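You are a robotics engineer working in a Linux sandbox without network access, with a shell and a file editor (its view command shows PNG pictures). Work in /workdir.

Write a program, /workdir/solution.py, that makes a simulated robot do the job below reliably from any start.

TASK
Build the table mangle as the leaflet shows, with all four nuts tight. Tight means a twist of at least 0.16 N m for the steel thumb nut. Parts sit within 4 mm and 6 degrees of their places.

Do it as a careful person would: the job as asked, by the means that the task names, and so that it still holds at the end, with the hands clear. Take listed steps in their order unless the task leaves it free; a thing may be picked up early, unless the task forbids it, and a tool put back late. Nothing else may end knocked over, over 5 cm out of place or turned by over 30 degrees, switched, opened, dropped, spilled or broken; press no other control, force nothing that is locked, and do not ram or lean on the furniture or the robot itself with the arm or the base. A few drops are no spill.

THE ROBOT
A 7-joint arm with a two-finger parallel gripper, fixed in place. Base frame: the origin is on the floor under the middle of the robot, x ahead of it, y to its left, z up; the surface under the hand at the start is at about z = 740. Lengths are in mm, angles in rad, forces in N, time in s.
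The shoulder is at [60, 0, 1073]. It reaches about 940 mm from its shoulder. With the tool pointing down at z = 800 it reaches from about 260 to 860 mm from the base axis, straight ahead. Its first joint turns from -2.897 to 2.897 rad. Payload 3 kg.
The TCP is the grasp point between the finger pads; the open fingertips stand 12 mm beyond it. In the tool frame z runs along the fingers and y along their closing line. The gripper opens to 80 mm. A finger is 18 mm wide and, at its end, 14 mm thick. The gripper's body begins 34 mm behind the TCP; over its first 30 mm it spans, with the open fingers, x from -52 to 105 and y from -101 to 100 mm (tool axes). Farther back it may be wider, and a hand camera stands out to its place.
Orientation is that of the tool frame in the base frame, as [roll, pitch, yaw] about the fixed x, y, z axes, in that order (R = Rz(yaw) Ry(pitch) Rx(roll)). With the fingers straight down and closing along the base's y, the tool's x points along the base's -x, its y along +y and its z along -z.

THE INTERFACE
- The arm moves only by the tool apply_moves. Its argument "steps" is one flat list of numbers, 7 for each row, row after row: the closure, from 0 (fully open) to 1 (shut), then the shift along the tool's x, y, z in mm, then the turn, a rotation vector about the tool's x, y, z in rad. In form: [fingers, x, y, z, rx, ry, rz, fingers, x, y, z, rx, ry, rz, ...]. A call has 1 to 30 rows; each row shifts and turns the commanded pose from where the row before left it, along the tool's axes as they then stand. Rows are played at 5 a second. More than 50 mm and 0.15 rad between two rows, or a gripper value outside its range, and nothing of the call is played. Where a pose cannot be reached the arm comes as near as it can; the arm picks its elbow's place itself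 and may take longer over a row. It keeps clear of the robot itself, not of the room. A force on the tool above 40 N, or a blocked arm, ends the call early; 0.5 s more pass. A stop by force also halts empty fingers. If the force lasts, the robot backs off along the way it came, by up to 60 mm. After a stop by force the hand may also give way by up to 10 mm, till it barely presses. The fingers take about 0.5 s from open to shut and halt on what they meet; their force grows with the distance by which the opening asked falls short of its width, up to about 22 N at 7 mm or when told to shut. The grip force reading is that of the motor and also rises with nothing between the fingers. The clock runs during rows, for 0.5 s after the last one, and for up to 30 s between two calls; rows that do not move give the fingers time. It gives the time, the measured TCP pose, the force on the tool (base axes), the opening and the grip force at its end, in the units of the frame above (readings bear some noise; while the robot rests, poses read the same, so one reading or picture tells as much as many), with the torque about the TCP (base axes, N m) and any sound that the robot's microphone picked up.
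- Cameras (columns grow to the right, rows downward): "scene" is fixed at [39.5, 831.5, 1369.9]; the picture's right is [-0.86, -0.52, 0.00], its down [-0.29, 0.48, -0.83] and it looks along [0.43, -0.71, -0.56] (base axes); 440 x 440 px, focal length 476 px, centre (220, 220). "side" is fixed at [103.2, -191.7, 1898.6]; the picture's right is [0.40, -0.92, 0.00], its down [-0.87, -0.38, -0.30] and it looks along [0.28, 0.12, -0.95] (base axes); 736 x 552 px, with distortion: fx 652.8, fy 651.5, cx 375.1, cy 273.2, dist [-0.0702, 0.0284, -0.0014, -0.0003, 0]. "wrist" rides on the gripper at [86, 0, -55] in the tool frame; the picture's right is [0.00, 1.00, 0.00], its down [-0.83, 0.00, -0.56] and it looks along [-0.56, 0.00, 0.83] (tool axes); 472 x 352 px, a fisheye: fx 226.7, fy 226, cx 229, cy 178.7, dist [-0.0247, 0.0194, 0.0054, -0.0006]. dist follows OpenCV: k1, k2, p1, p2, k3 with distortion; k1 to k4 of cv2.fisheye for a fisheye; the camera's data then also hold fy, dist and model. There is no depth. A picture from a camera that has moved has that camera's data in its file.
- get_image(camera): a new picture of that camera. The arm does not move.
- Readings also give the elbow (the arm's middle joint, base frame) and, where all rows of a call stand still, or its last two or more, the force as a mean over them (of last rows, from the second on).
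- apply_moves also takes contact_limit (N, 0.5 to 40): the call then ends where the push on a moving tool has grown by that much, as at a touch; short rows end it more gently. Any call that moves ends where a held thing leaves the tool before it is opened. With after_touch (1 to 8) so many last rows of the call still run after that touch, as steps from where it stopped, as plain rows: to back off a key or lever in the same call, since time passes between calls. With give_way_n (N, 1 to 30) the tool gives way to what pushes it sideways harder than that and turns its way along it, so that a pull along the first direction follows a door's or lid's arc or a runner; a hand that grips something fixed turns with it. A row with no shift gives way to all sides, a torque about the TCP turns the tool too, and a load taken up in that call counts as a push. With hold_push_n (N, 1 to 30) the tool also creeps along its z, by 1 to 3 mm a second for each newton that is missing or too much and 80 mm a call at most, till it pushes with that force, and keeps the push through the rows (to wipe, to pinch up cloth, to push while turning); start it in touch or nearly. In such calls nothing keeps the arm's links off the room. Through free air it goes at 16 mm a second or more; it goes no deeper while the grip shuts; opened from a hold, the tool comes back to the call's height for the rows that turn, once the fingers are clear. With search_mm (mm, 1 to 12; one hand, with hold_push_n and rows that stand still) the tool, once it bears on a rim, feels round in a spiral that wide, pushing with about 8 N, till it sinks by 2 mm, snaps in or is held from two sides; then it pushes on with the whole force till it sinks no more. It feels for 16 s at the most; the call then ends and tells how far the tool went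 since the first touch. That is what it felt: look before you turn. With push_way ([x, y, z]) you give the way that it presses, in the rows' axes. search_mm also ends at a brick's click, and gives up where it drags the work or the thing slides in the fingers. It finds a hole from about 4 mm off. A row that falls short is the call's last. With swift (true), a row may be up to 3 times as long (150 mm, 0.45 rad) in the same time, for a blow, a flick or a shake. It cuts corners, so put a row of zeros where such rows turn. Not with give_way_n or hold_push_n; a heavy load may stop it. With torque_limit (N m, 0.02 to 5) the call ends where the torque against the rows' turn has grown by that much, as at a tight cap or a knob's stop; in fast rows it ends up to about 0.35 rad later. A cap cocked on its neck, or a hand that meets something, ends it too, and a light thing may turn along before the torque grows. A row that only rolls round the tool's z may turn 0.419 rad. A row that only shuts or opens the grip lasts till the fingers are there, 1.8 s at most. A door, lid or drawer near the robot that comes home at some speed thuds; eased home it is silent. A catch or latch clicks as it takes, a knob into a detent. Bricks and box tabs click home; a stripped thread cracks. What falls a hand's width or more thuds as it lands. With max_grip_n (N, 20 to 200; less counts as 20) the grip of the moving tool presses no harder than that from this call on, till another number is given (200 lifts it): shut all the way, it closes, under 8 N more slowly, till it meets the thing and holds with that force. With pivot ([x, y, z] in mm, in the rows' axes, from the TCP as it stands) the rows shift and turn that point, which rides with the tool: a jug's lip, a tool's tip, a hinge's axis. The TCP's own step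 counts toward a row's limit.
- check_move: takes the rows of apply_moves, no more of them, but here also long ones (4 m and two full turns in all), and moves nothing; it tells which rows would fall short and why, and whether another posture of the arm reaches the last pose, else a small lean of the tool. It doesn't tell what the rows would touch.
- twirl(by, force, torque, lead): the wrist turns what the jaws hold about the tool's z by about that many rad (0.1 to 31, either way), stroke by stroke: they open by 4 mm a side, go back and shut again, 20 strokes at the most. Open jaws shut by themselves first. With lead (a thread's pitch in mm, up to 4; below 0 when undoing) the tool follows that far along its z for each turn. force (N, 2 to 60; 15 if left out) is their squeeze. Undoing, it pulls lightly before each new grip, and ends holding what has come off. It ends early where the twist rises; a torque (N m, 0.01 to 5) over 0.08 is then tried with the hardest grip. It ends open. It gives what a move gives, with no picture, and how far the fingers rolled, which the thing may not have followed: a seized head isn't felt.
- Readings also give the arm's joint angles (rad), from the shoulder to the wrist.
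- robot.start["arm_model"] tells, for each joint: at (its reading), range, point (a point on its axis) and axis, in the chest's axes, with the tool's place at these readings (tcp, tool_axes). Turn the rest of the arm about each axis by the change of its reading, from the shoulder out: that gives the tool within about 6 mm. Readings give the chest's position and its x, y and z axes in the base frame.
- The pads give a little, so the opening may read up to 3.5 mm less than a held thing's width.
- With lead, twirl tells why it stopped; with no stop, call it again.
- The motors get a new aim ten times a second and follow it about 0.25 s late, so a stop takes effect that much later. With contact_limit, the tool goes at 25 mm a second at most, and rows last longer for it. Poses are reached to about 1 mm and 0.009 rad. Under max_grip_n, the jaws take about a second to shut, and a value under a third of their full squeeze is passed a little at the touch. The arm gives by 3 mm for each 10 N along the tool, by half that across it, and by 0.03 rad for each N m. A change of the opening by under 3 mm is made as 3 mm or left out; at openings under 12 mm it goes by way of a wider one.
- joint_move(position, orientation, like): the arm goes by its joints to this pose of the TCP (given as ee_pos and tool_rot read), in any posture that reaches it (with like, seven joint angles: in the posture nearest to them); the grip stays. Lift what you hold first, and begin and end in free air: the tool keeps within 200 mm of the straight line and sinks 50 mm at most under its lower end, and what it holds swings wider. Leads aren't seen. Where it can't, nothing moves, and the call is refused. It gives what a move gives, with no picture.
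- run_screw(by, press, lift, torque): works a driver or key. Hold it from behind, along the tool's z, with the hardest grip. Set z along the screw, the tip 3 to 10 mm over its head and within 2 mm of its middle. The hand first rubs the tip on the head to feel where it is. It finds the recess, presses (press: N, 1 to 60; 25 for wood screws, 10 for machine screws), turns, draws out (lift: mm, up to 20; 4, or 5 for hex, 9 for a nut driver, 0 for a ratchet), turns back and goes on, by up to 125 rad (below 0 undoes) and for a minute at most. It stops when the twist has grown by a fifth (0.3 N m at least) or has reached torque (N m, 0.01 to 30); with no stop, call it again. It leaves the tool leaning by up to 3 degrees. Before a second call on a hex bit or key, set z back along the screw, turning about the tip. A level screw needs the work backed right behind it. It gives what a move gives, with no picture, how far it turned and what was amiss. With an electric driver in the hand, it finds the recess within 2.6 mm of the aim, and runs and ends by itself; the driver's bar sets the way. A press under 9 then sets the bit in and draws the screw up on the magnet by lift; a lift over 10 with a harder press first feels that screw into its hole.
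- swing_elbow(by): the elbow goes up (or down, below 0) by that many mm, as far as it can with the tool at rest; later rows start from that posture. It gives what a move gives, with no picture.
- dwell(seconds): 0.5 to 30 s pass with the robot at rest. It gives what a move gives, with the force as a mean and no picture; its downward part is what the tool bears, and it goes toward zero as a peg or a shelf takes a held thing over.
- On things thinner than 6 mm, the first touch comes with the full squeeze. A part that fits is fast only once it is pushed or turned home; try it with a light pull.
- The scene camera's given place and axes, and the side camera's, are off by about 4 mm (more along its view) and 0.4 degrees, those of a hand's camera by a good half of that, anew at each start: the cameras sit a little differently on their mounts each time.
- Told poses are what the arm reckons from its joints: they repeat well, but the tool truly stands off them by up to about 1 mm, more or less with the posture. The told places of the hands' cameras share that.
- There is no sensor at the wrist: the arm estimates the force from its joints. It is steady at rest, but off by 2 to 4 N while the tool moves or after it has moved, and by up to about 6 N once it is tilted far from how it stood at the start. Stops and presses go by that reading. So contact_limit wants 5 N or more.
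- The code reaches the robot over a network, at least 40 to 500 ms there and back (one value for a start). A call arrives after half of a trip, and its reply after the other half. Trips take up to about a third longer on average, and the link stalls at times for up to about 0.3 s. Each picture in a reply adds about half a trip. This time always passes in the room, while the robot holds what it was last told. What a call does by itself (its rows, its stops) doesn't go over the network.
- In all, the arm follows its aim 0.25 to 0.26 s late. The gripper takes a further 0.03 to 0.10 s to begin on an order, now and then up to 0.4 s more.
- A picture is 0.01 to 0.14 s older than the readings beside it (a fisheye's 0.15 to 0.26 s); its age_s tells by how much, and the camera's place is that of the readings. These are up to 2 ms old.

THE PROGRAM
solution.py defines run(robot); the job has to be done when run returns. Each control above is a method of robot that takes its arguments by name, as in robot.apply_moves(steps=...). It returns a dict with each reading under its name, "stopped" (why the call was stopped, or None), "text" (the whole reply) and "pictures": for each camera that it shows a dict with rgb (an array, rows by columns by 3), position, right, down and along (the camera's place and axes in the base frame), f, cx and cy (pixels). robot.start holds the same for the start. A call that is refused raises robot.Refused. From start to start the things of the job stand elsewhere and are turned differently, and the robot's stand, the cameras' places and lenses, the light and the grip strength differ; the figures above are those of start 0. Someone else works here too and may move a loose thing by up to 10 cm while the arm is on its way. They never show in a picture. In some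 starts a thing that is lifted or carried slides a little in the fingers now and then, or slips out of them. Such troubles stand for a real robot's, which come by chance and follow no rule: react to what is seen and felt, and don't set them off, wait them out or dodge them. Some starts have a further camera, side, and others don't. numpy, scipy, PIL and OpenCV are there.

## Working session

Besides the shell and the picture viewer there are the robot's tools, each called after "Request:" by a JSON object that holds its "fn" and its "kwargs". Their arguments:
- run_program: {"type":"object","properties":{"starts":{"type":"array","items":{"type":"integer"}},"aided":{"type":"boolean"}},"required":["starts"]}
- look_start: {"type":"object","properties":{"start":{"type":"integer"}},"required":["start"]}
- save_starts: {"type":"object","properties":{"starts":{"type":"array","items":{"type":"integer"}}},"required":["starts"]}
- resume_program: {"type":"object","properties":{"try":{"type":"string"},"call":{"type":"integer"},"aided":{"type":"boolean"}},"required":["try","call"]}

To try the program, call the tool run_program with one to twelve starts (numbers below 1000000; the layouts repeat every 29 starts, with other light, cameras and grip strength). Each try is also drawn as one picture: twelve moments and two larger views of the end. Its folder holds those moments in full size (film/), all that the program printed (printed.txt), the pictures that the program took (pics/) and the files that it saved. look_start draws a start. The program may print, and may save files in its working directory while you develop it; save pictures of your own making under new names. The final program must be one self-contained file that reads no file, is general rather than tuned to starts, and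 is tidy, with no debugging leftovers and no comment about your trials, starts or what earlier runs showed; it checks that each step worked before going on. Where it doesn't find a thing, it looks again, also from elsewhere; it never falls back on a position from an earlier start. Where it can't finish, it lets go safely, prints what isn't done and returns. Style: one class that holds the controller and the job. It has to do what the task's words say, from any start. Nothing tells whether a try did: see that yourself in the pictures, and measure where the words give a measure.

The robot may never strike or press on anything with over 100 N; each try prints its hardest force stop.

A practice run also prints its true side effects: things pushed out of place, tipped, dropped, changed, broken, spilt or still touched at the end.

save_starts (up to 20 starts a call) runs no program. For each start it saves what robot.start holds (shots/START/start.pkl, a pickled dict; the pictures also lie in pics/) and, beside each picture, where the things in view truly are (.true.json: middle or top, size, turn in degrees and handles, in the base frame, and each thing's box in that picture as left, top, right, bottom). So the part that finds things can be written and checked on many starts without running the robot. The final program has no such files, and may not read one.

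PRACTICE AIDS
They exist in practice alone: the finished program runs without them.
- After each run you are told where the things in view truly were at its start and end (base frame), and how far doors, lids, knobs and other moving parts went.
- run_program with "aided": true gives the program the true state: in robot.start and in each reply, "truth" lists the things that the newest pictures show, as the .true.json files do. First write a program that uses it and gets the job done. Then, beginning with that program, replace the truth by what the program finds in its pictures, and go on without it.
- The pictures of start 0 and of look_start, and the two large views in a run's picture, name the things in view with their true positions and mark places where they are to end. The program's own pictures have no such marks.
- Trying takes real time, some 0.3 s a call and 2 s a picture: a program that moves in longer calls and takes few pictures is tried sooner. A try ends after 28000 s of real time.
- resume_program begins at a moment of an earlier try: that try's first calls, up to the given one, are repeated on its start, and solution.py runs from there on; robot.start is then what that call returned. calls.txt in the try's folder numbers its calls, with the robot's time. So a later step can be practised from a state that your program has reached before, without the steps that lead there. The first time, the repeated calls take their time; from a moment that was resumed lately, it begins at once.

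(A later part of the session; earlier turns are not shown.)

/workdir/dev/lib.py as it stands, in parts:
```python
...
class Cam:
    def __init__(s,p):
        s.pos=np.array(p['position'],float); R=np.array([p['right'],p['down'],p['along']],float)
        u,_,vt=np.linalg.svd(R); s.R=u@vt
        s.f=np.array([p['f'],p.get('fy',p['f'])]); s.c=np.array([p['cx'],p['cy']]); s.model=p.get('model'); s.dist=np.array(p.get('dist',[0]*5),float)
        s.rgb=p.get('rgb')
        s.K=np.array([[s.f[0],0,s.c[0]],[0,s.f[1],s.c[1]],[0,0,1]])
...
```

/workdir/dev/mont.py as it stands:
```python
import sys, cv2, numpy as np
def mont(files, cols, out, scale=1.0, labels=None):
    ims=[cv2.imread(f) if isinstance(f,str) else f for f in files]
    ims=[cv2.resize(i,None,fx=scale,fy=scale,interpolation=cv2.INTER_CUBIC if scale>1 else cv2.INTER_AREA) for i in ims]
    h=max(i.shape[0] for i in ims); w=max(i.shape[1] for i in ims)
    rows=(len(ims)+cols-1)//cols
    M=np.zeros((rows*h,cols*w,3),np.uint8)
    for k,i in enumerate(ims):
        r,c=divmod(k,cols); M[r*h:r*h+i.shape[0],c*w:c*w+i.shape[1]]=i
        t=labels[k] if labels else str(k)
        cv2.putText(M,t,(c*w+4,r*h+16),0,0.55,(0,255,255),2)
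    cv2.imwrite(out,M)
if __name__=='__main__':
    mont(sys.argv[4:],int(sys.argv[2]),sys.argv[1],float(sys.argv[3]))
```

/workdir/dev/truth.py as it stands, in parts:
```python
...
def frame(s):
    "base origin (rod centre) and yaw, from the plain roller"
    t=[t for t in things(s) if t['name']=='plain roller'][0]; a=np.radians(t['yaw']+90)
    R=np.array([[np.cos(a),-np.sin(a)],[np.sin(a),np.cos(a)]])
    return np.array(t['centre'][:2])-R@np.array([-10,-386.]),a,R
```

View /workdir/view/a.png

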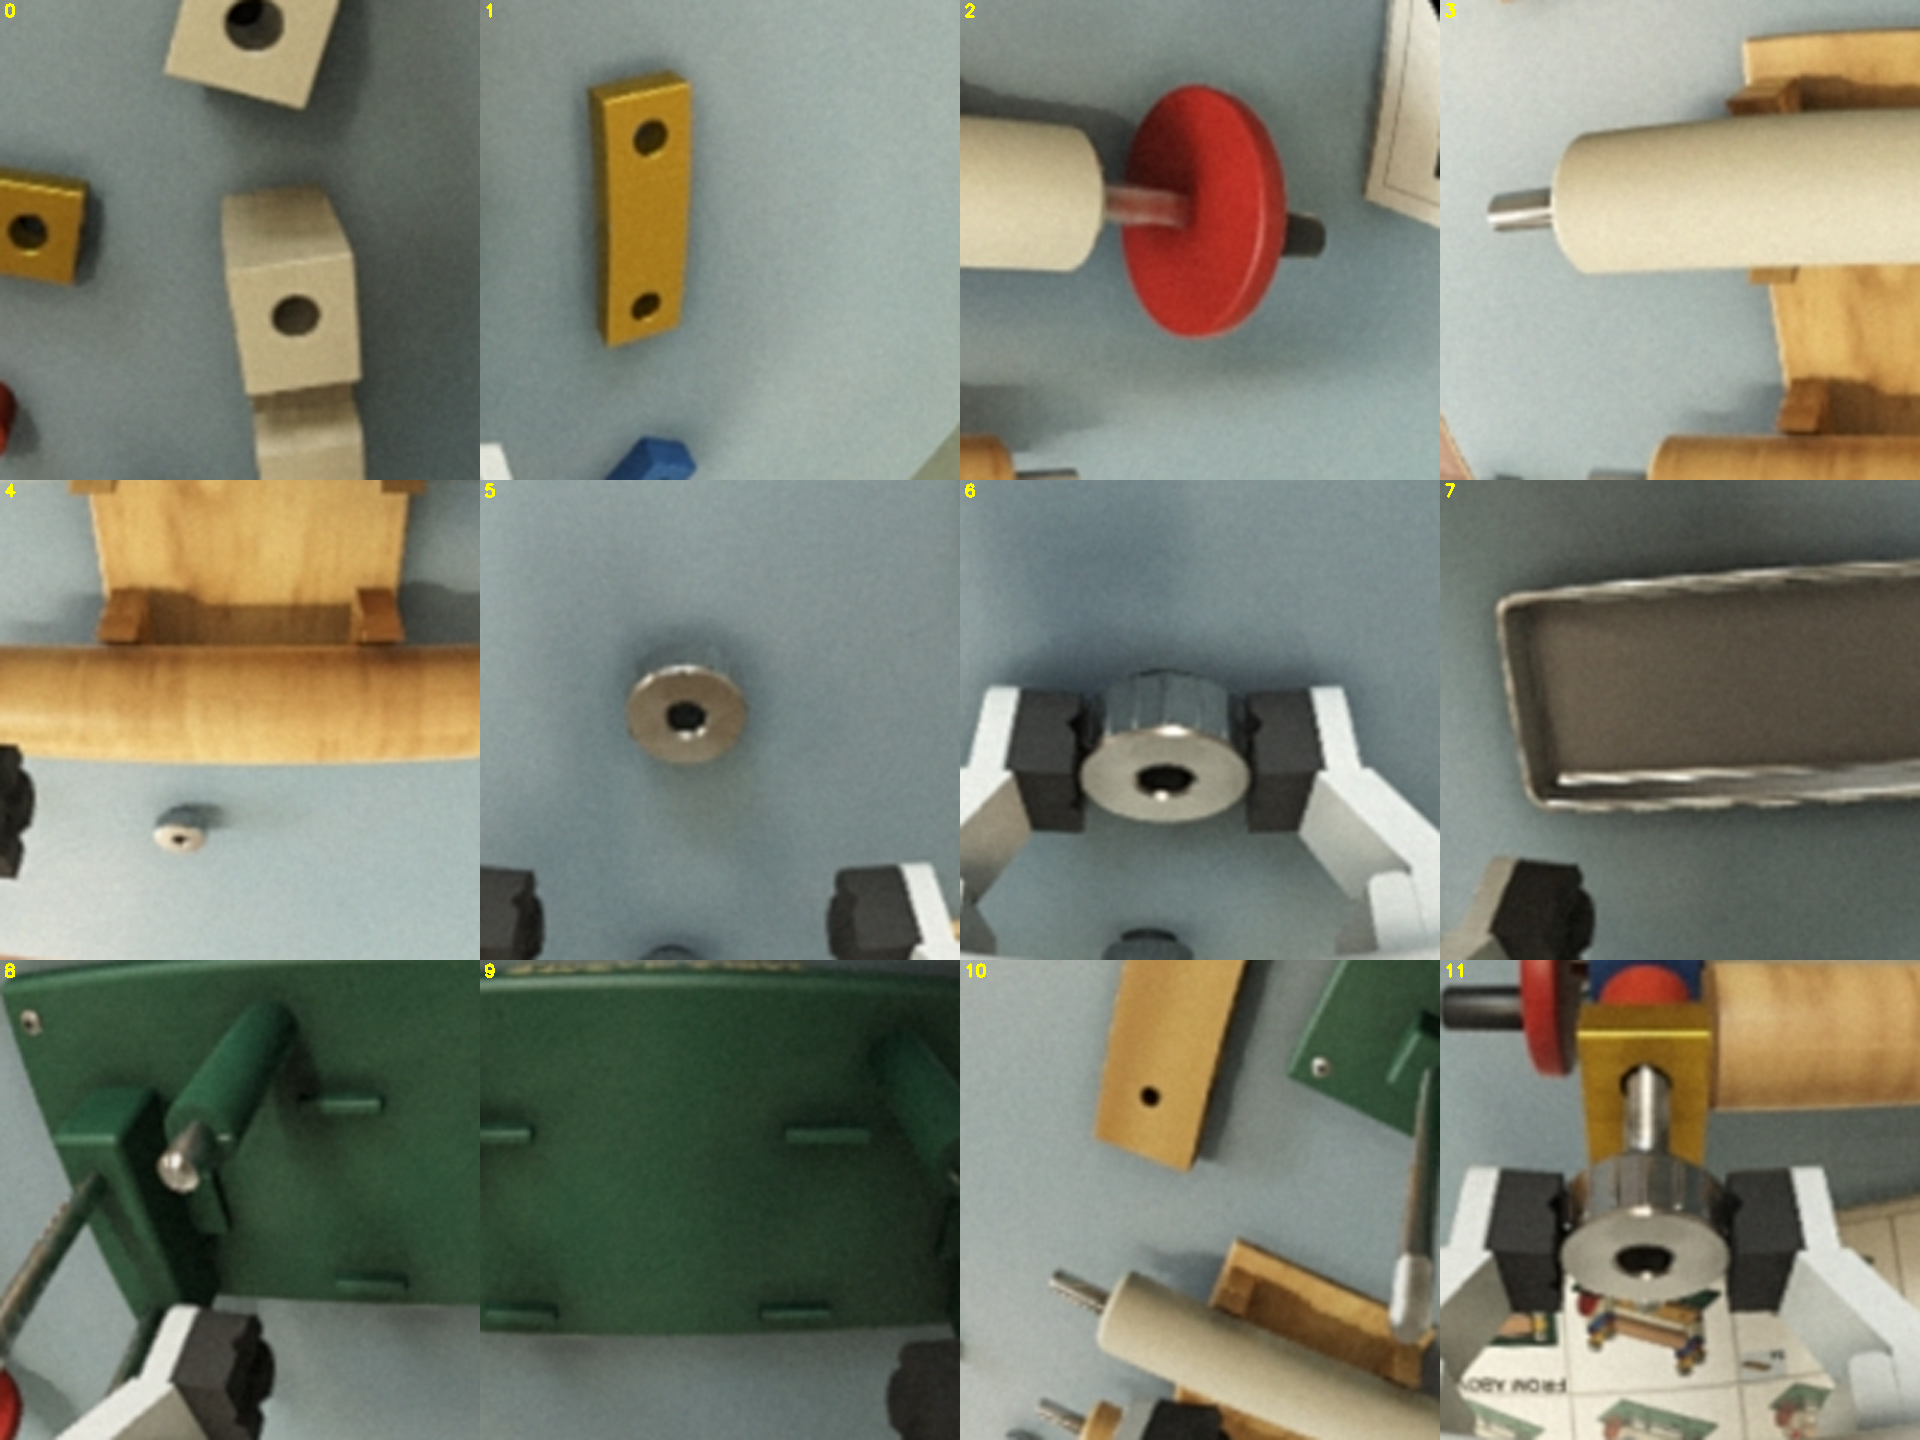

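```bash
cd /workdir; cat > dev/src/a_geometry.py <<'EOF'
"""Builds the table mangle of the leaflet. Lengths are in mm, angles in rad, poses are 4x4 matrices."""
import itertools
from functools import lru_cache
from types import SimpleNamespace as Record

import cv2
import numpy as np
from scipy.spatial.transform import Rotation

TABLE = 740.0
DEG = np.pi / 180
X, Y, Z = np.eye(3)


# ---------------------------------------------------------------- poses

def unit(v):
    v = np.asarray(v, float)
    return v / (np.linalg.norm(v, axis=-1, keepdims=True) + 1e-12)


def wrap(angle):
    return (angle + np.pi) % (2 * np.pi) - np.pi


def rot(vector):
    return Rotation.from_rotvec(vector).as_matrix()


def rotvec(R):
    return Rotation.from_matrix(R).as_rotvec()


def pose(p=(0, 0, 0), R=None):
    T = np.eye(4)
    T[:3, 3] = p
    if R is not None:
        T[:3, :3] = R
    return T


def inv(T):
    return pose(-T[:3, :3].T @ T[:3, 3], T[:3, :3].T)


def moved(T, points):
    return np.asarray(points, float) @ T[:3, :3].T + T[:3, 3]


def shifted(T, by):
    return pose(T[:3, 3] + by, T[:3, :3])


def nudged(T, step):
    """T shifted and turned in its own axes."""
    return T @ pose(step[:3], rot(step[3:]))


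def heading(T):
    return np.arctan2(T[1, 0], T[0, 0])


def pointing_down(direction):
    """The orientation of a vertical tool whose x, the camera's side, has this heading."""
    return rot(Z * direction) @ np.diag([1.0, -1.0, -1.0])


def gap_between(A, B):
    """Distance and angle between two poses."""
    return np.linalg.norm(A[:3, 3] - B[:3, 3]), np.linalg.norm(rotvec(A[:3, :3].T @ B[:3, :3]))


# ---------------------------------------------------------------- shapes

def box(x, y, z, fillet=0.0, seen=True, turn=None):
    """A box from its three spans. An unseen solid has no edges worth looking for."""
    spans = np.array([x, y, z], float)
    return Record(centre=spans.mean(1), half=np.ptp(spans, axis=1) / 2, R=np.eye(3) if turn is None else turn,
                  round=False, fillet=fillet, seen=seen)


def drum(centre, diameter, length, axis=Z, seen=True):
    R = np.eye(3) if axis[2] else rot(np.cross(Z, axis) * np.pi / 2)
    return Record(centre=np.array(centre, float), half=np.array([diameter, diameter, length]) / 2, R=R,
                  round=True, fillet=0.0, seen=seen)


def bundle(solids):
    return Record(centre=np.array([s.centre for s in solids]), half=np.array([s.half for s in solids]),
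                  R=np.array([s.R for s in solids]), round=np.array([s.round for s in solids]))


def solids_at(solids, T):
    return Record(centre=moved(T, solids.centre), half=solids.half, R=T[:3, :3] @ solids.R, round=solids.round)


def joined(bundles):
    return Record(**{key: np.concatenate([getattr(b, key) for b in bundles]) for key in ("centre", "half", "R", "round")})


def inside(solids, points):
    local = np.abs(np.einsum("psi,sij->psj", points[:, None] - solids.centre, solids.R))
    radius = np.hypot(local[..., 0], local[..., 1])
    return ((local < solids.half).all(2) & (~solids.round | (radius < solids.half[:, 0]))).any(1)


def hidden(solids, eye, points, grow):
    """Which points the solids, grown by a margin, hide from the eye."""
    half = np.maximum(solids.half + grow, 0.1)
    start = np.einsum("si,sij->sj", eye - solids.centre, solids.R)
    ray = np.einsum("pi,sij->psj", points - eye, solids.R) + 1e-9
    low, high = (-half - start) / ray, (half - start) / ray
    enter, leave = np.minimum(low, high).max(2), np.maximum(low, high).min(2)
    a = (ray[..., :2] ** 2).sum(2)
    middle = -(ray[..., :2] * start[:, :2]).sum(2) / a
    chord = middle ** 2 - ((start[:, :2] ** 2).sum(1) - half[:, 0] ** 2) / a
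    chord = np.where(solids.round, np.sign(chord) * np.sqrt(np.abs(chord)), np.inf)
    return (np.maximum(np.maximum(enter, middle - chord), 0) < np.minimum(np.minimum(leave, middle + chord), 1)).any(1)


def ring(count):
    angle = (np.arange(count) + 0.5) * 2 * np.pi / count
    return np.c_[np.cos(angle), np.sin(angle), 0 * angle]


def edge_samples(solid, spacing):
    """Rows of: point, tangent, the normals of the two faces, their widths, and the radius of the rounding."""
    half, rows = solid.half, []

    def along(length):
        count = max(2, int(2 * length / spacing))
        return ((np.arange(count) + 0.5) / count * 2 - 1) * length

    if solid.round:
        for end, out in itertools.product((-1, 1), ring(max(12, int(2 * np.pi * half[0] / spacing)))):
            rows.append((out * half[0] + end * half[2] * Z, np.cross(Z, out), out, end * Z, 2 * half[2], 2 * half[0], 0))
        for side, z in itertools.product((-1, 1), along(half[2])):
            rows.append((z * Z, side * Z, 0 * Z, 0 * Z, 0, 0, half[0]))
    else:
        core, axes = half - solid.fillet, np.eye(3)
        for i, one, other in itertools.product(range(3), (-1, 1), (-1, 1)):
            j, k = (i + 1) % 3, (i + 2) % 3
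            a, b = one * axes[j], other * axes[k]
            rows += [(s * axes[i] + a * core[j] + b * core[k], axes[i], a, b, 2 * half[k], 2 * half[j], solid.fillet)
                     for s in along(core[i])]
    return [np.r_[solid.centre + solid.R @ p, solid.R @ t, solid.R @ a, solid.R @ b, rest] for p, t, a, b, *rest in rows]


def make_shape(solids, holes=(), spacing=3.0, **facts):
    """Solids with their visible edges. A hole is (x, y, bottom, top, diameter) and runs along z."""
    whole = bundle(solids)
    rows = np.array([row for s in solids if s.seen for row in edge_samples(s, spacing)]).reshape(-1, 15)
    point, a, b, radius = rows[:, :3], rows[:, 6:9], rows[:, 9:12], rows[:, 14:]
    corner = point + radius * (a + b)
    buried = np.any([inside(whole, corner + 0.3 * way) for way in (a + b, a - b, b - a)], axis=0)
    rows = list(rows[~buried | ~a.any(1)])
    for (x, y, bottom, top, diameter), out in itertools.product(holes, ring(16)):
        for z, face in ((bottom, -Z), (top, Z)):
            rows.append(np.r_[(x, y, z) + out * diameter / 2, np.cross(Z, out), face, face, 99, 99, 0])
    corners = np.array(list(itertools.product((-1, 1), repeat=3)))
    rim = np.array([out + end * Z for out in ring(16) for end in (-1, 1)])
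    outlines = [s.centre + ((rim if s.round else corners) * s.half) @ s.R.T for s in solids]
    return Record(solids=whole, edges=np.array(rows), outlines=outlines, hull=np.concatenate(outlines), **facts)


def separation(a, b):
    """A lower bound on the distance between boxes, pair by pair; a and b are (centre, half, R)."""
    R = np.swapaxes(a[2], -1, -2) @ b[2]
    t = np.einsum("ni,nij->nj", b[0] - a[0], a[2])
    size, ha, hb = np.abs(R), a[1], b[1]
    faces_a = np.abs(t) - ha - np.einsum("nij,nj->ni", size, hb)
    faces_b = np.abs(np.einsum("ni,nij->nj", t, R)) - hb - np.einsum("nij,ni->nj", size, ha)
    one, two = [1, 2, 0], [2, 0, 1]
    across = (np.abs(t[:, two, None] * R[:, one] - t[:, one, None] * R[:, two])
              - ha[:, one, None] * size[:, two] - ha[:, two, None] * size[:, one]
              - hb[:, None, one] * size[:, :, two] - hb[:, None, two] * size[:, :, one])
    length = np.sqrt(np.maximum(1 - R ** 2, 1e-9))
    across = np.where(length > 0.05, across / length, -np.inf)
    return np.maximum(np.maximum(faces_a.max(1), faces_b.max(1)), across.max((1, 2)))


def clearance(mover, poses, fixed, enough=30.0):
    """For each pose, how far the mover's solids stay from the fixed ones, counted up to `enough`."""
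    poses = np.asarray(poses).reshape(-1, 4, 4)
    centre = np.einsum("pij,sj->psi", poses[:, :3, :3], mover.centre) + poses[:, None, :3, 3]
    R = poses[:, None, :3, :3] @ mover.R
    reach = np.einsum("psij,sj->psi", np.abs(R), mover.half)
    extent = np.einsum("fij,fj->fi", np.abs(fixed.R), fixed.half)
    p, s, f = np.nonzero((np.abs(centre[:, :, None] - fixed.centre) < reach[:, :, None] + extent + enough).all(3))
    least = np.full(len(poses), enough)
    if len(p):
        np.minimum.at(least, p, separation((centre[p, s], mover.half[s], R[p, s]), (fixed.centre[f], fixed.half[f], fixed.R[f])))
    return least
EOF
cat > dev/src/b_models.py <<'EOF'


# ---------------------------------------------------------------- the kit and the hand
# A part's frame has its origin in the middle, x along its length and z up as it is built in. The base's frame has
# its origin on the table amid the four rods, with the pegs on the -x side and the crank on the -y side.

ROD_X, ROD_Y, ROD_TOP = 26.0, 110.0, 165.0
PEG_X, PEG_Y, PEG_TOP = -54.0, 60.0, 75.0
PLATE = 12.0
SIDES = (1, -1)


def bar(height, colour, notch=0.0):
    top = height / 2
    solids = [box((-38, 38), (-12, 12), (-top, top - notch))]
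    if notch:
        solids += [box(span, (-12, 12), (-top, top)) for span in ((-38, -8), (8, 38))]
    return make_shape(solids, [(x, 0, -top, top, 10.6) for x in (-ROD_X, ROD_X)], form="bar", colour=colour,
                      half=np.array([38, 12, top]), either_way_up=not notch)


def collar(diameter, height, bore, colour):
    return make_shape([drum((0, 0, 0), diameter, height)], [(0, 0, -height / 2, height / 2, bore)], 2.0, form="collar",
                      colour=colour, half=np.array([diameter, diameter, height]) / 2, either_way_up=True)


def roller(colour, *more):
    return make_shape([drum((0, 0, 0), 40, 190, X), drum((0, 0, 0), 12, 256, X), *more], form="roller", colour=colour,
                      half=np.array([95.0, 20, 20]), either_way_up=True)


def base_shape():
    solids = [box((-72, 52), (-150, 150), (0, PLATE), fillet=2)]
    for y in SIDES:
        solids.append(box((-38, 38), (y * ROD_Y - 12, y * ROD_Y + 12), (0, 40), fillet=2))
        solids += [drum((x * ROD_X, y * ROD_Y, (40 + ROD_TOP) / 2), 8, ROD_TOP - 40) for x in SIDES]
        solids += [drum((PEG_X, y * PEG_Y, 37), 16, 50), drum((PEG_X, y * PEG_Y, PEG_TOP - 7), 8, 14)]
        solids += [box((x * 34 - 2, x * 34 + 2), (y * 43 - 10, y * 43 + 10), (PLATE, PLATE + 6), seen=False) for x in SIDES]
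    return make_shape(solids, spacing=5.0, form="base", colour="green")


SHAPES = {
    "base": base_shape(),
    "black bearing": bar(24, "black", notch=12),
    "cream bearing": bar(40, "cream", notch=13),
    "pressure pad": bar(14, "blue"),
    "brass bridge": bar(10, "yellow"),
    "red buffer": collar(20, 18, 10.6, "red"),
    "thumb nut": collar(26, 14, 8.5, "steel"),
    "drip pan": make_shape([box((-85, 85), (-30, 30), (-9, 9))], form="pan", colour="steel",
                           half=np.array([85.0, 30, 9]), either_way_up=False),
    "feed board": make_shape([box((-90, 90), (-24, 24), (-7, 7))], [(x, 0, -7, 7, 9.3) for x in (-PEG_Y, PEG_Y)],
                             form="board", colour="yellow", half=np.array([90.0, 24, 7]), either_way_up=True),
    "crank roller": roller("cream", drum((140, 0, 0), 76, 12, X), drum((159, 0, 0), 64, 26, X, seen=False)),
    "plain roller": roller("yellow"),
}


@lru_cache(maxsize=None)
def fingers(opening):
    """The two fingers in the tool's frame."""
    solids = []
    for side in SIDES:
        inner = opening / 2
        solids.append(box((-9, 9), (side * inner, side * (inner + 14)), (-12, 12.4)))
        solids.append(box((-10.5, 10.5), (side * (inner + 6.5), side * (inner + 18.5)), (-27, 5), turn=rot(X * side * 20 * DEG)))
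        solids.append(box((-10.5, 10.5), (side * inner, side * (inner + 26)), (-34, -22)))
    return bundle(solids)


PALM = bundle([
    box((-17, 17), (-104, 100), (-60, -34)), box((-20, 20), (-104, 104), (-125, -60)),
    box((-54, -29), (-16, 16), (-78, -42)), box((-44, 44), (-90, 60), (-160, -95)),
    drum((0, 0, -220), 92, 120), box((72, 108), (-14, 14), (-82, -45)), box((20, 80), (-10, 10), (-100, -66))])
EOF
cat > dev/src/c_vision.py <<'EOF'


# ---------------------------------------------------------------- pictures

def camera_pose(picture):
    u, _, vt = np.linalg.svd(np.array([picture["right"], picture["down"], picture["along"]], float).T)
    return pose(picture["position"], u @ vt)


def make_view(picture, hand=None):
    """A picture with its camera. `told` is the camera's pose as told, `pose` the best knowledge of it."""
    told = camera_pose(picture)
    return Record(rgb=cv2.GaussianBlur(picture["rgb"].astype(np.float32), (0, 0), 0.6), told=told, pose=told, hand=hand,
                  focal=np.array([picture["f"], picture.get("fy", picture["f"])]), fisheye=picture.get("model") == "fisheye",
                  centre=np.array([picture["cx"], picture["cy"]]), dist=np.array(picture.get("dist", [0] * 4), float))


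def project(view, points, camera=None):
    """Pixels of points; those outside the lens's field land far outside the picture."""
    q = moved(inv(view.pose if camera is None else camera), points)
    off = np.hypot(q[..., 0], q[..., 1]) + 1e-9
    angle = np.arctan2(off, q[..., 2])
    if view.fisheye:
        radius = angle * np.polyval([*view.dist[::-1], 1], np.minimum(angle, 1.3) ** 2)
    else:
        radius = np.tan(np.minimum(angle, 1.4))
    return q[..., :2] * (radius / off)[..., None] * view.focal + view.centre


def rays(view, pixels):
    m = (np.asarray(pixels, float) - view.centre) / view.focal
    radius = np.linalg.norm(m, axis=-1, keepdims=True) + 1e-9
    angle = radius if view.fisheye else np.arctan(radius)
    for _ in range(4 if view.fisheye else 0):
        angle = radius / np.polyval([*view.dist[::-1], 1], angle ** 2)
    return np.concatenate([m / radius * np.sin(angle), np.cos(angle)], -1) @ view.pose[:3, :3].T


def on_level(view, pixels, z):
    """Where the rays of pixels meet a level plane."""
    way, eye = rays(view, pixels), view.pose[:3, 3]
    return eye + way * ((z - eye[2]) / np.minimum(way[..., 2], -1e-3))[..., None]


def in_frame(view, pixels, border=3):
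    ok = ((pixels > border) & (pixels < np.array(view.rgb.shape[1::-1]) - 1 - border)).all(-1)
    return ok & (np.linalg.norm((pixels - view.centre) / view.focal, axis=-1) < 1.0)


def sample(image, pixels):
    grid = np.asarray(pixels, np.float32)
    values = cv2.remap(image, grid.reshape(len(grid), -1, 2), None, cv2.INTER_LINEAR, borderMode=cv2.BORDER_REPLICATE)
    return values.reshape(grid.shape[:-1] + image.shape[2:])


def visible_edges(shape, T, view, others):
    """The edge points of a shape at T that the view shows, in the shape's frame, with their normals in the picture."""
    rows, eye = shape.edges, moved(inv(T), view.pose[:3, 3])
    core, tangent, a, b, radius = rows[:, :3], rows[:, 3:6], rows[:, 6:9], rows[:, 9:12], rows[:, 14]
    distance = np.linalg.norm(eye - core, axis=1)
    to_eye = (eye - core) / distance[:, None]
    facing = np.c_[(a * to_eye).sum(1), (b * to_eye).sum(1)]
    flank = ~a.any(1)
    outline = flank | ((facing > 0).sum(1) == 1)
    out = unit(np.cross(tangent, to_eye))
    out *= np.where(flank | ((out * (a + b)).sum(1) > 0), 1, -1)[:, None]
    graze = (radius / distance)[:, None]
    points = core + radius[:, None] * (out * np.sqrt(1 - np.minimum(graze, 0.9) ** 2) + to_eye * graze)
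    face_width = np.where(facing > 0, facing * rows[:, 12:14] * (view.focal[0] / distance)[:, None], 99).min(1)
    weight = np.where(outline | (a == b).all(1), 1.0, 0.5) * np.where(face_width < 2.5, 0.3, 1)
    world = moved(T, points)
    pixels = project(view, world)
    step = project(view, moved(T, points + 0.5 * tangent)) - pixels
    keep = np.flatnonzero((outline | (facing > 0).all(1) & (radius == 0)) & in_frame(view, pixels))
    keep = keep[~hidden(shape.solids, eye, points[keep] + 1.5 * to_eye[keep], -0.3)]
    cover = [s for s in (others, view.hand) if s is not None]
    if cover:
        keep = keep[~hidden(joined(cover), view.pose[:3, 3], moved(T, points[keep] + 3 * to_eye[keep]), 0.7)]
    weight *= np.minimum(np.linalg.norm(step, axis=1) * 2 / (view.focal[0] / distance), 1)
    return Record(view=view, points=points[keep], pixels=pixels[keep], weight=weight[keep], outline=outline[keep],
                  normal=unit(step[keep, ::-1] * (1, -1)))


def edge_profiles(seen, reach):
    """The contrast across each edge point, at half pixel steps from -reach to reach, between 0 and 1."""
    offsets = np.arange(-reach - 0.5, reach + 1, 0.5)
    line = seen.pixels[:, None] + offsets[:, None] * seen.normal[:, None]
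    sideways = seen.normal[:, None, ::-1] * (1, -1)
    colour = sum(sample(seen.view.rgb, line + k * sideways) for k in (-1, 0, 1)) / 3
    contrast = np.linalg.norm(colour[:, 2:] - colour[:, :-2], axis=2) / (colour[:, 1:-1].mean(2) + 30)
    return offsets[1:-1], contrast / (contrast + 0.08)


def nearest_edges(seen, reach):
    """For each edge point, the offset of the best edge near it and that edge's strength."""
    offsets, strength = edge_profiles(seen, np.ceil(reach))
    left, mid, right = strength[:, :-2], strength[:, 1:-1], strength[:, 2:]
    merit = np.where((mid >= left) & (mid > right), mid * np.exp(-0.5 * (offsets[1:-1] / reach) ** 2), 0)
    row, best = np.arange(len(mid)), merit.argmax(1)
    left, mid, right = left[row, best], mid[row, best], right[row, best]
    offset = offsets[1:-1][best] + 0.25 * (right - left) / np.maximum(2 * mid - left - right, 1e-6)
    found = merit[row, best] > 0
    return np.where(found, offset, 0), np.where(found, np.clip((mid - 0.25) / 0.35, 0, 1), 0)


def fit(shape, start, views, spread, axes=np.eye(3), others=None, search=0, mount=None):
    """Lays a shape's edges on those of the pictures.

    `spread` is how far the pose may be off: shifts along and turns about `axes`. With `search`, poses that lie up to
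    that many pixels away are tried first. With `mount`, the cameras' common correction is fitted as well.
    Returns the pose, the share of its edges that were found, their number, and the correction."""
    spread = np.r_[spread, np.zeros(6) if mount is None else (2.5, 2.5, 2.5, 0.005, 0.005, 0.005)]
    free = np.flatnonzero(spread)

    def state(values):
        step = np.zeros(12)
        step[free] = values * spread[free]
        T = pose(start[:3, 3] + axes @ step[:3], rot(axes @ step[3:6]) @ start[:3, :3])
        return T, None if mount is None else nudged(mount, step[6:])

    def offsets(values, sights):
        T, correction = state(values)
        cameras = [None if mount is None else s.view.told @ correction for s in sights]
        return np.concatenate([((project(s.view, moved(T, s.points), c) - s.pixels) * s.normal).sum(1)
                               for s, c in zip(sights, cameras)])

    def look(values):
        T, correction = state(values)
        for view in views if mount is not None else ():
            view.pose = view.told @ correction
        sights = [s for s in (visible_edges(shape, T, view, others) for view in views) if len(s.points)]
        if sum(len(s.points) for s in sights) < 10:
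            return None, None, None
        slope = np.array([offsets(values + 0.01 * e, sights) for e in np.eye(len(free))]).T / 0.01
        return sights, slope, np.concatenate([s.weight for s in sights])

    values, draws = np.zeros(len(free)), np.random.default_rng(0)
    lost = Record(pose=start, score=0.0, count=0, mount=mount)
    for width in (1.0, 0.35) if search else ():
        sights, slope, weight = look(values)
        if sights is None:
            return lost
        strength = np.concatenate([edge_profiles(s, search)[1] for s in sights])
        strength = cv2.GaussianBlur(np.pad(strength ** 2, ((0, 0), (2, 2))), (5, 1), 1.0)
        trials = np.r_[[0 * values], draws.normal(0, width, (400 * len(free), len(free)))]
        column = np.clip(np.rint(2 * (trials @ slope.T + search) + 2).astype(int), 0, strength.shape[1] - 1)
        merit = strength[np.arange(len(weight)), column] @ weight / weight.sum()
        values = values + trials[np.argmax(merit - 0.004 * ((values + trials) ** 2).sum(1))]
    for reach in (3.0, 2.0, 1.5, 1.5):
        sights, slope, weight = look(values)
        if sights is None:
            return lost
        offset, strength = np.concatenate([nearest_edges(s, reach) for s in sights], axis=1)
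        step = np.zeros(len(free))
        for tolerance in (reach, reach / 2, reach / 3):
            trust = weight * strength / (1 + ((offset - slope @ step) / tolerance) ** 2) ** 2
            step = np.linalg.solve(slope.T * trust @ slope + np.eye(len(free)), slope.T @ (trust * offset) - values)
        values = values + step
    agree = strength * np.exp(-0.5 * ((offset - slope @ step) / 0.8) ** 2)
    T, correction = state(values)
    for view in views if mount is not None else ():
        view.pose = view.told @ correction
    return Record(pose=T, score=agree @ weight / weight.sum(), count=weight.sum(), mount=correction)
EOF
cat > dev/build.py <<'EOF'
"python dev/build.py [dev]: concatenates dev/src into dev/core.py (and solution.py with final / dev)"
import glob,sys
src=''.join(open(f).read() for f in sorted(glob.glob('/workdir/dev/src/*.py')))
open('/workdir/dev/core.py','w').write(src)
if 'final' in sys.argv: open('/workdir/solution.py','w').write(src)
if 'dev' in sys.argv: open('/workdir/solution.py','w').write(src+open('/workdir/dev/tail.py').read())
EOF
cat > dev/dbg.py <<'EOF'
import sys,pickle,glob,json,time; sys.path.insert(0,'/workdir/dev')
import os; os.system('python /workdir/dev/build.py')
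from core import *
import core
from mont import mont
np.set_printoptions(suppress=True, precision=2, linewidth=180)
NOM=pose((86,0,-55),np.array([[0,1,0],[-.8266,0,-.5628],[-.5628,0,.8266]]).T)
def hand_of(tool,w): return solids_at(joined([fingers(round(w)),Record(centre=PALM.centre[:2],half=PALM.half[:2],R=PALM.R[:2],round=PALM.round[:2])]),tool)
def wview(pic,w=80):
    v=make_view(pic); v.tool=v.told@inv(NOM); v.hand=hand_of(v.tool,w); return v
def draw(view,items,k=3,crop=None,others=None):
    im=cv2.resize(np.clip(view.rgb,0,255).astype(np.uint8)[...,::-1],None,fx=k,fy=k,interpolation=cv2.INTER_CUBIC); allp=[]
    for shape,T in items:
        s=visible_edges(shape,T,view,others)
        if not len(s.points): continue
        off,st=nearest_edges(s,1.5); allp.append(s.pixels)
        for p,o,g in zip(s.pixels,off,st):
            cv2.circle(im,tuple(np.rint(((p+.5)*k-.5)*8).astype(int)),8,(0,255,0) if g>.3 and abs(o)<.8 else (255,0,255),-1,cv2.LINE_AA,3)
    if crop and allp:
        c=(np.concatenate(allp).min(0)+np.concatenate(allp).max(0))/2; x,y=np.clip(c-crop/2,0,np.array(view.rgb.shape[1::-1])-crop).astype(int)*k
        im=im[y:y+crop*k,x:x+crop*k]
    return im
def tpose(t):
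    n=t['name']; yaw=t['yaw']+(0 if n in('drip pan','feed board') else 90)
    T=pose(t['centre'],rot(Z*yaw*DEG))
    return T@pose((-22,0,0)) if n=='crank roller' else T
def six(T): return np.r_[T[:3,3],rotvec(T[:3,:3])/DEG]
EOF
cat > dev/t1.py <<'EOF'
from dbg import *
L=pickle.load(open('runs/004_start0/log.pkl','rb'))
V=[wview(l['pic']) for l in L[:7]]
t=time.time()
r=fit(SHAPES['base'],pose((494,0,740)),V,(4,4,1,0,0,.02),search=8,mount=np.eye(4))
print(six(r.pose),r.score,r.count,six(r.mount),time.time()-t)
for v in V:
    q=fit(SHAPES['base'],r.pose,[v],(2,2,0,0,0,.01)); print(six(q.pose),q.score)
mont([draw(v,[(SHAPES['base'],r.pose)],2) for v in (V[0],V[3],V[4],V[6])],2,'view/a.png')
EOF
cd /workdir; PYTHONPATH=dev python dev/t1.py
```

```text
Traceback (most recent call last):
  File "/workdir/dev/t1.py", line 1, in <module>
    from dbg import *
  File "/workdir/dev/dbg.py", line 3, in <module>
    from core import *
  File "/workdir/dev/core.py", line 6, in <module>
    import cv2
ModuleNotFoundError: No module named 'cv2'
```

View /workdir/view/a.png

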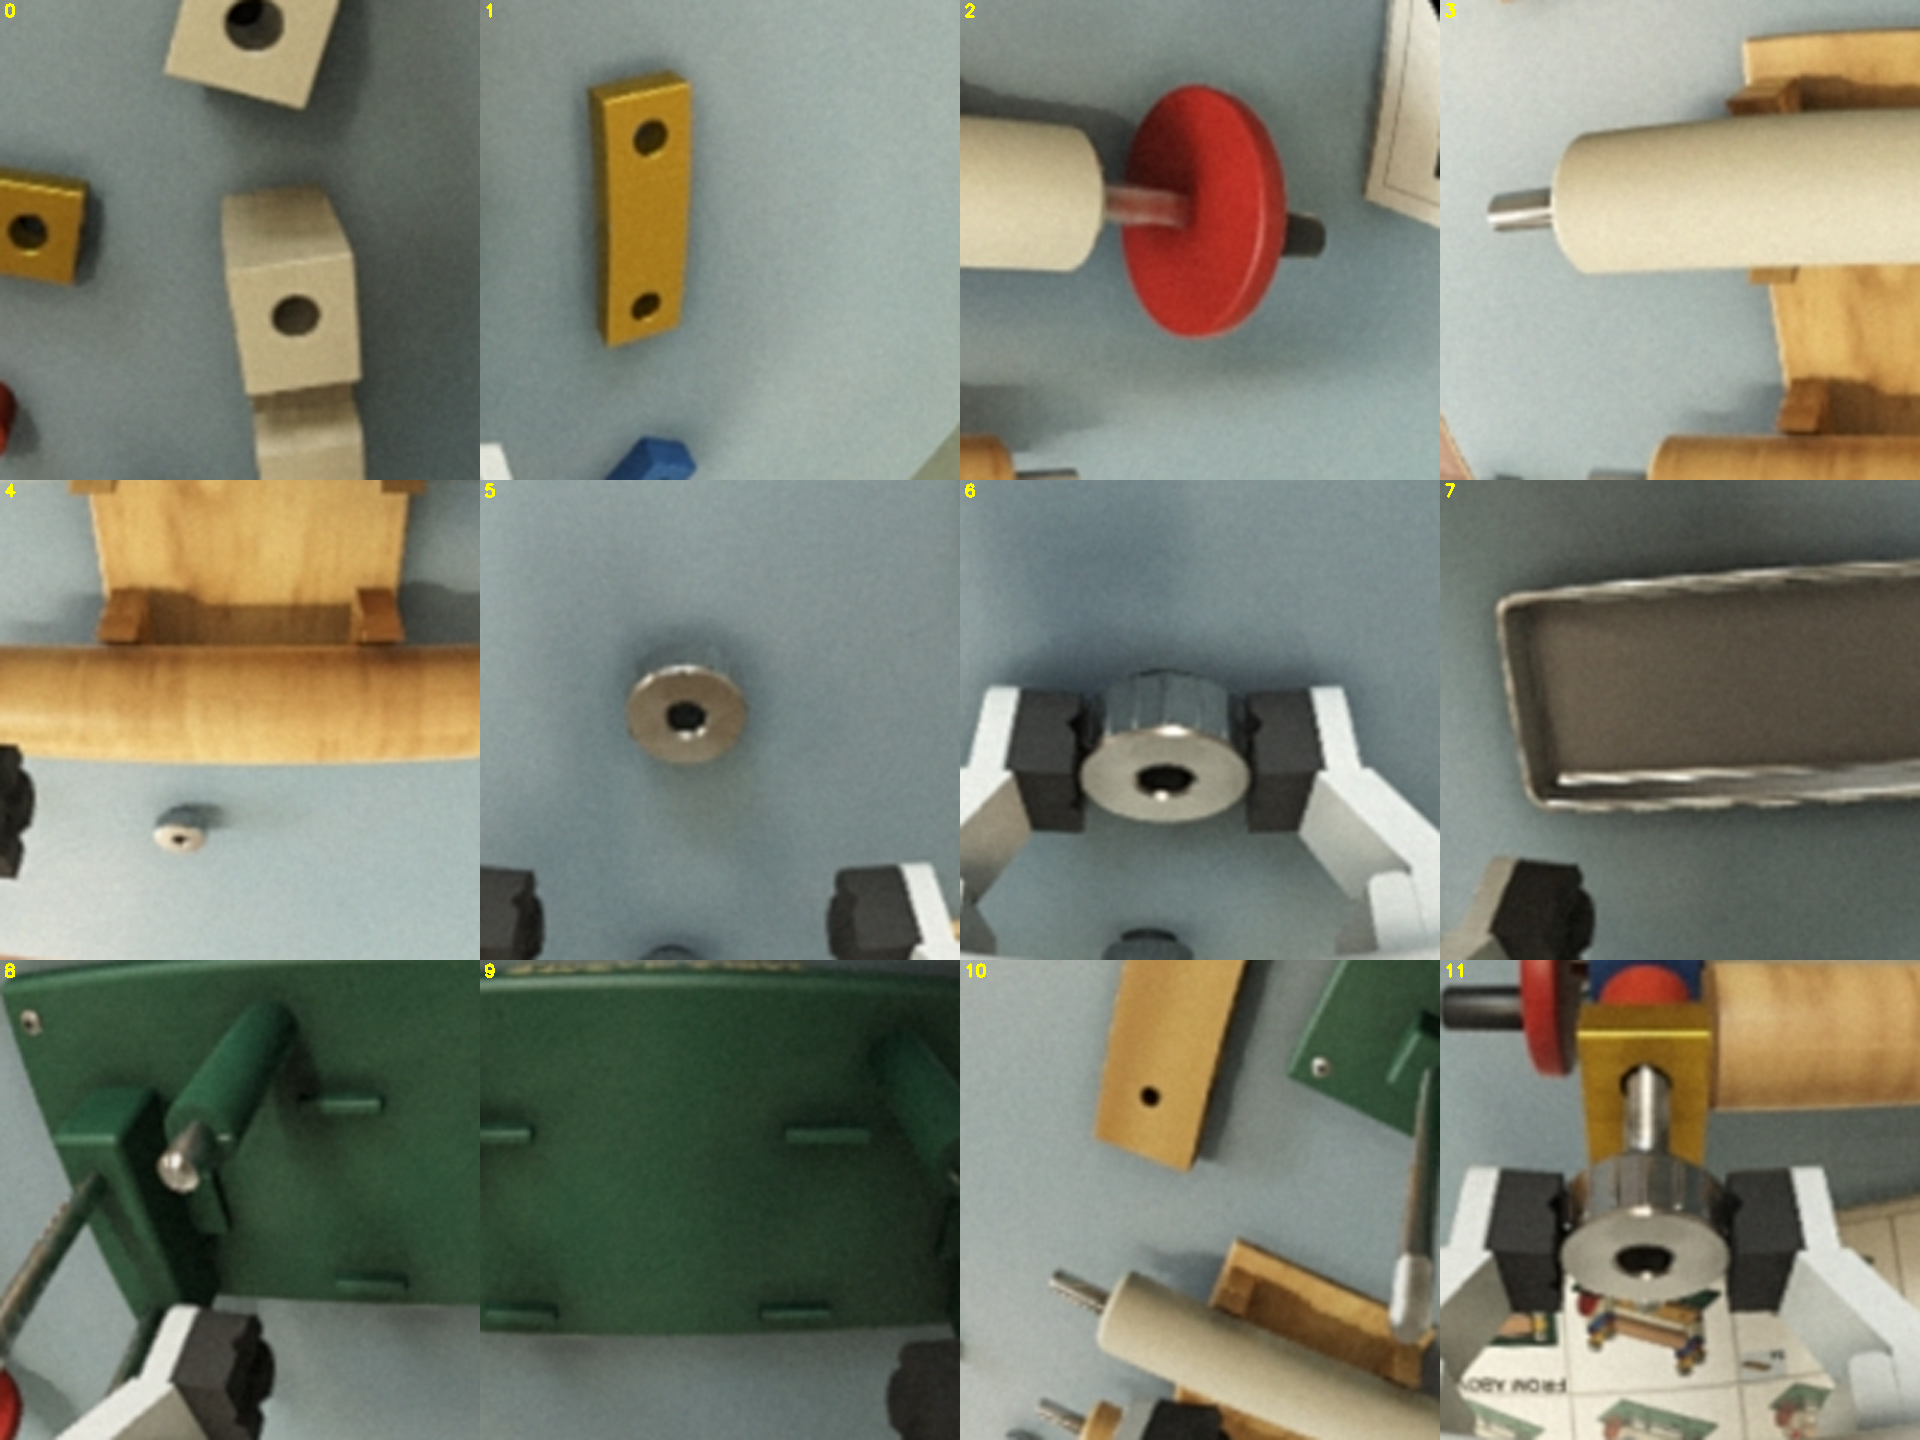

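```bash
cd /workdir; python dev/t1.py
```

```text
[492.59   0.6  737.74   0.     0.     0.13] 0.6346953331024202 2124.151475579405 [ 0.   -2.58 -1.9  -0.54  0.04  0.1 ] 0.8110005855560303
[493.02   0.32 737.74   0.     0.     0.06] 0.6477907013670394
[492.64   0.29 737.74   0.     0.     0.04] 0.6402791227788293
[492.62   0.5  737.74   0.     0.     0.11] 0.6500791280220948
[492.44   0.66 737.74   0.     0.     0.12] 0.7037819829899515
[491.46   0.66 737.74   0.     0.     0.67] 0.6091200289598517
[492.55   1.08 737.74   0.     0.     0.06] 0.610172530346227
[492.5    0.76 737.74   0.     0.     0.05] 0.6705627212895752
```

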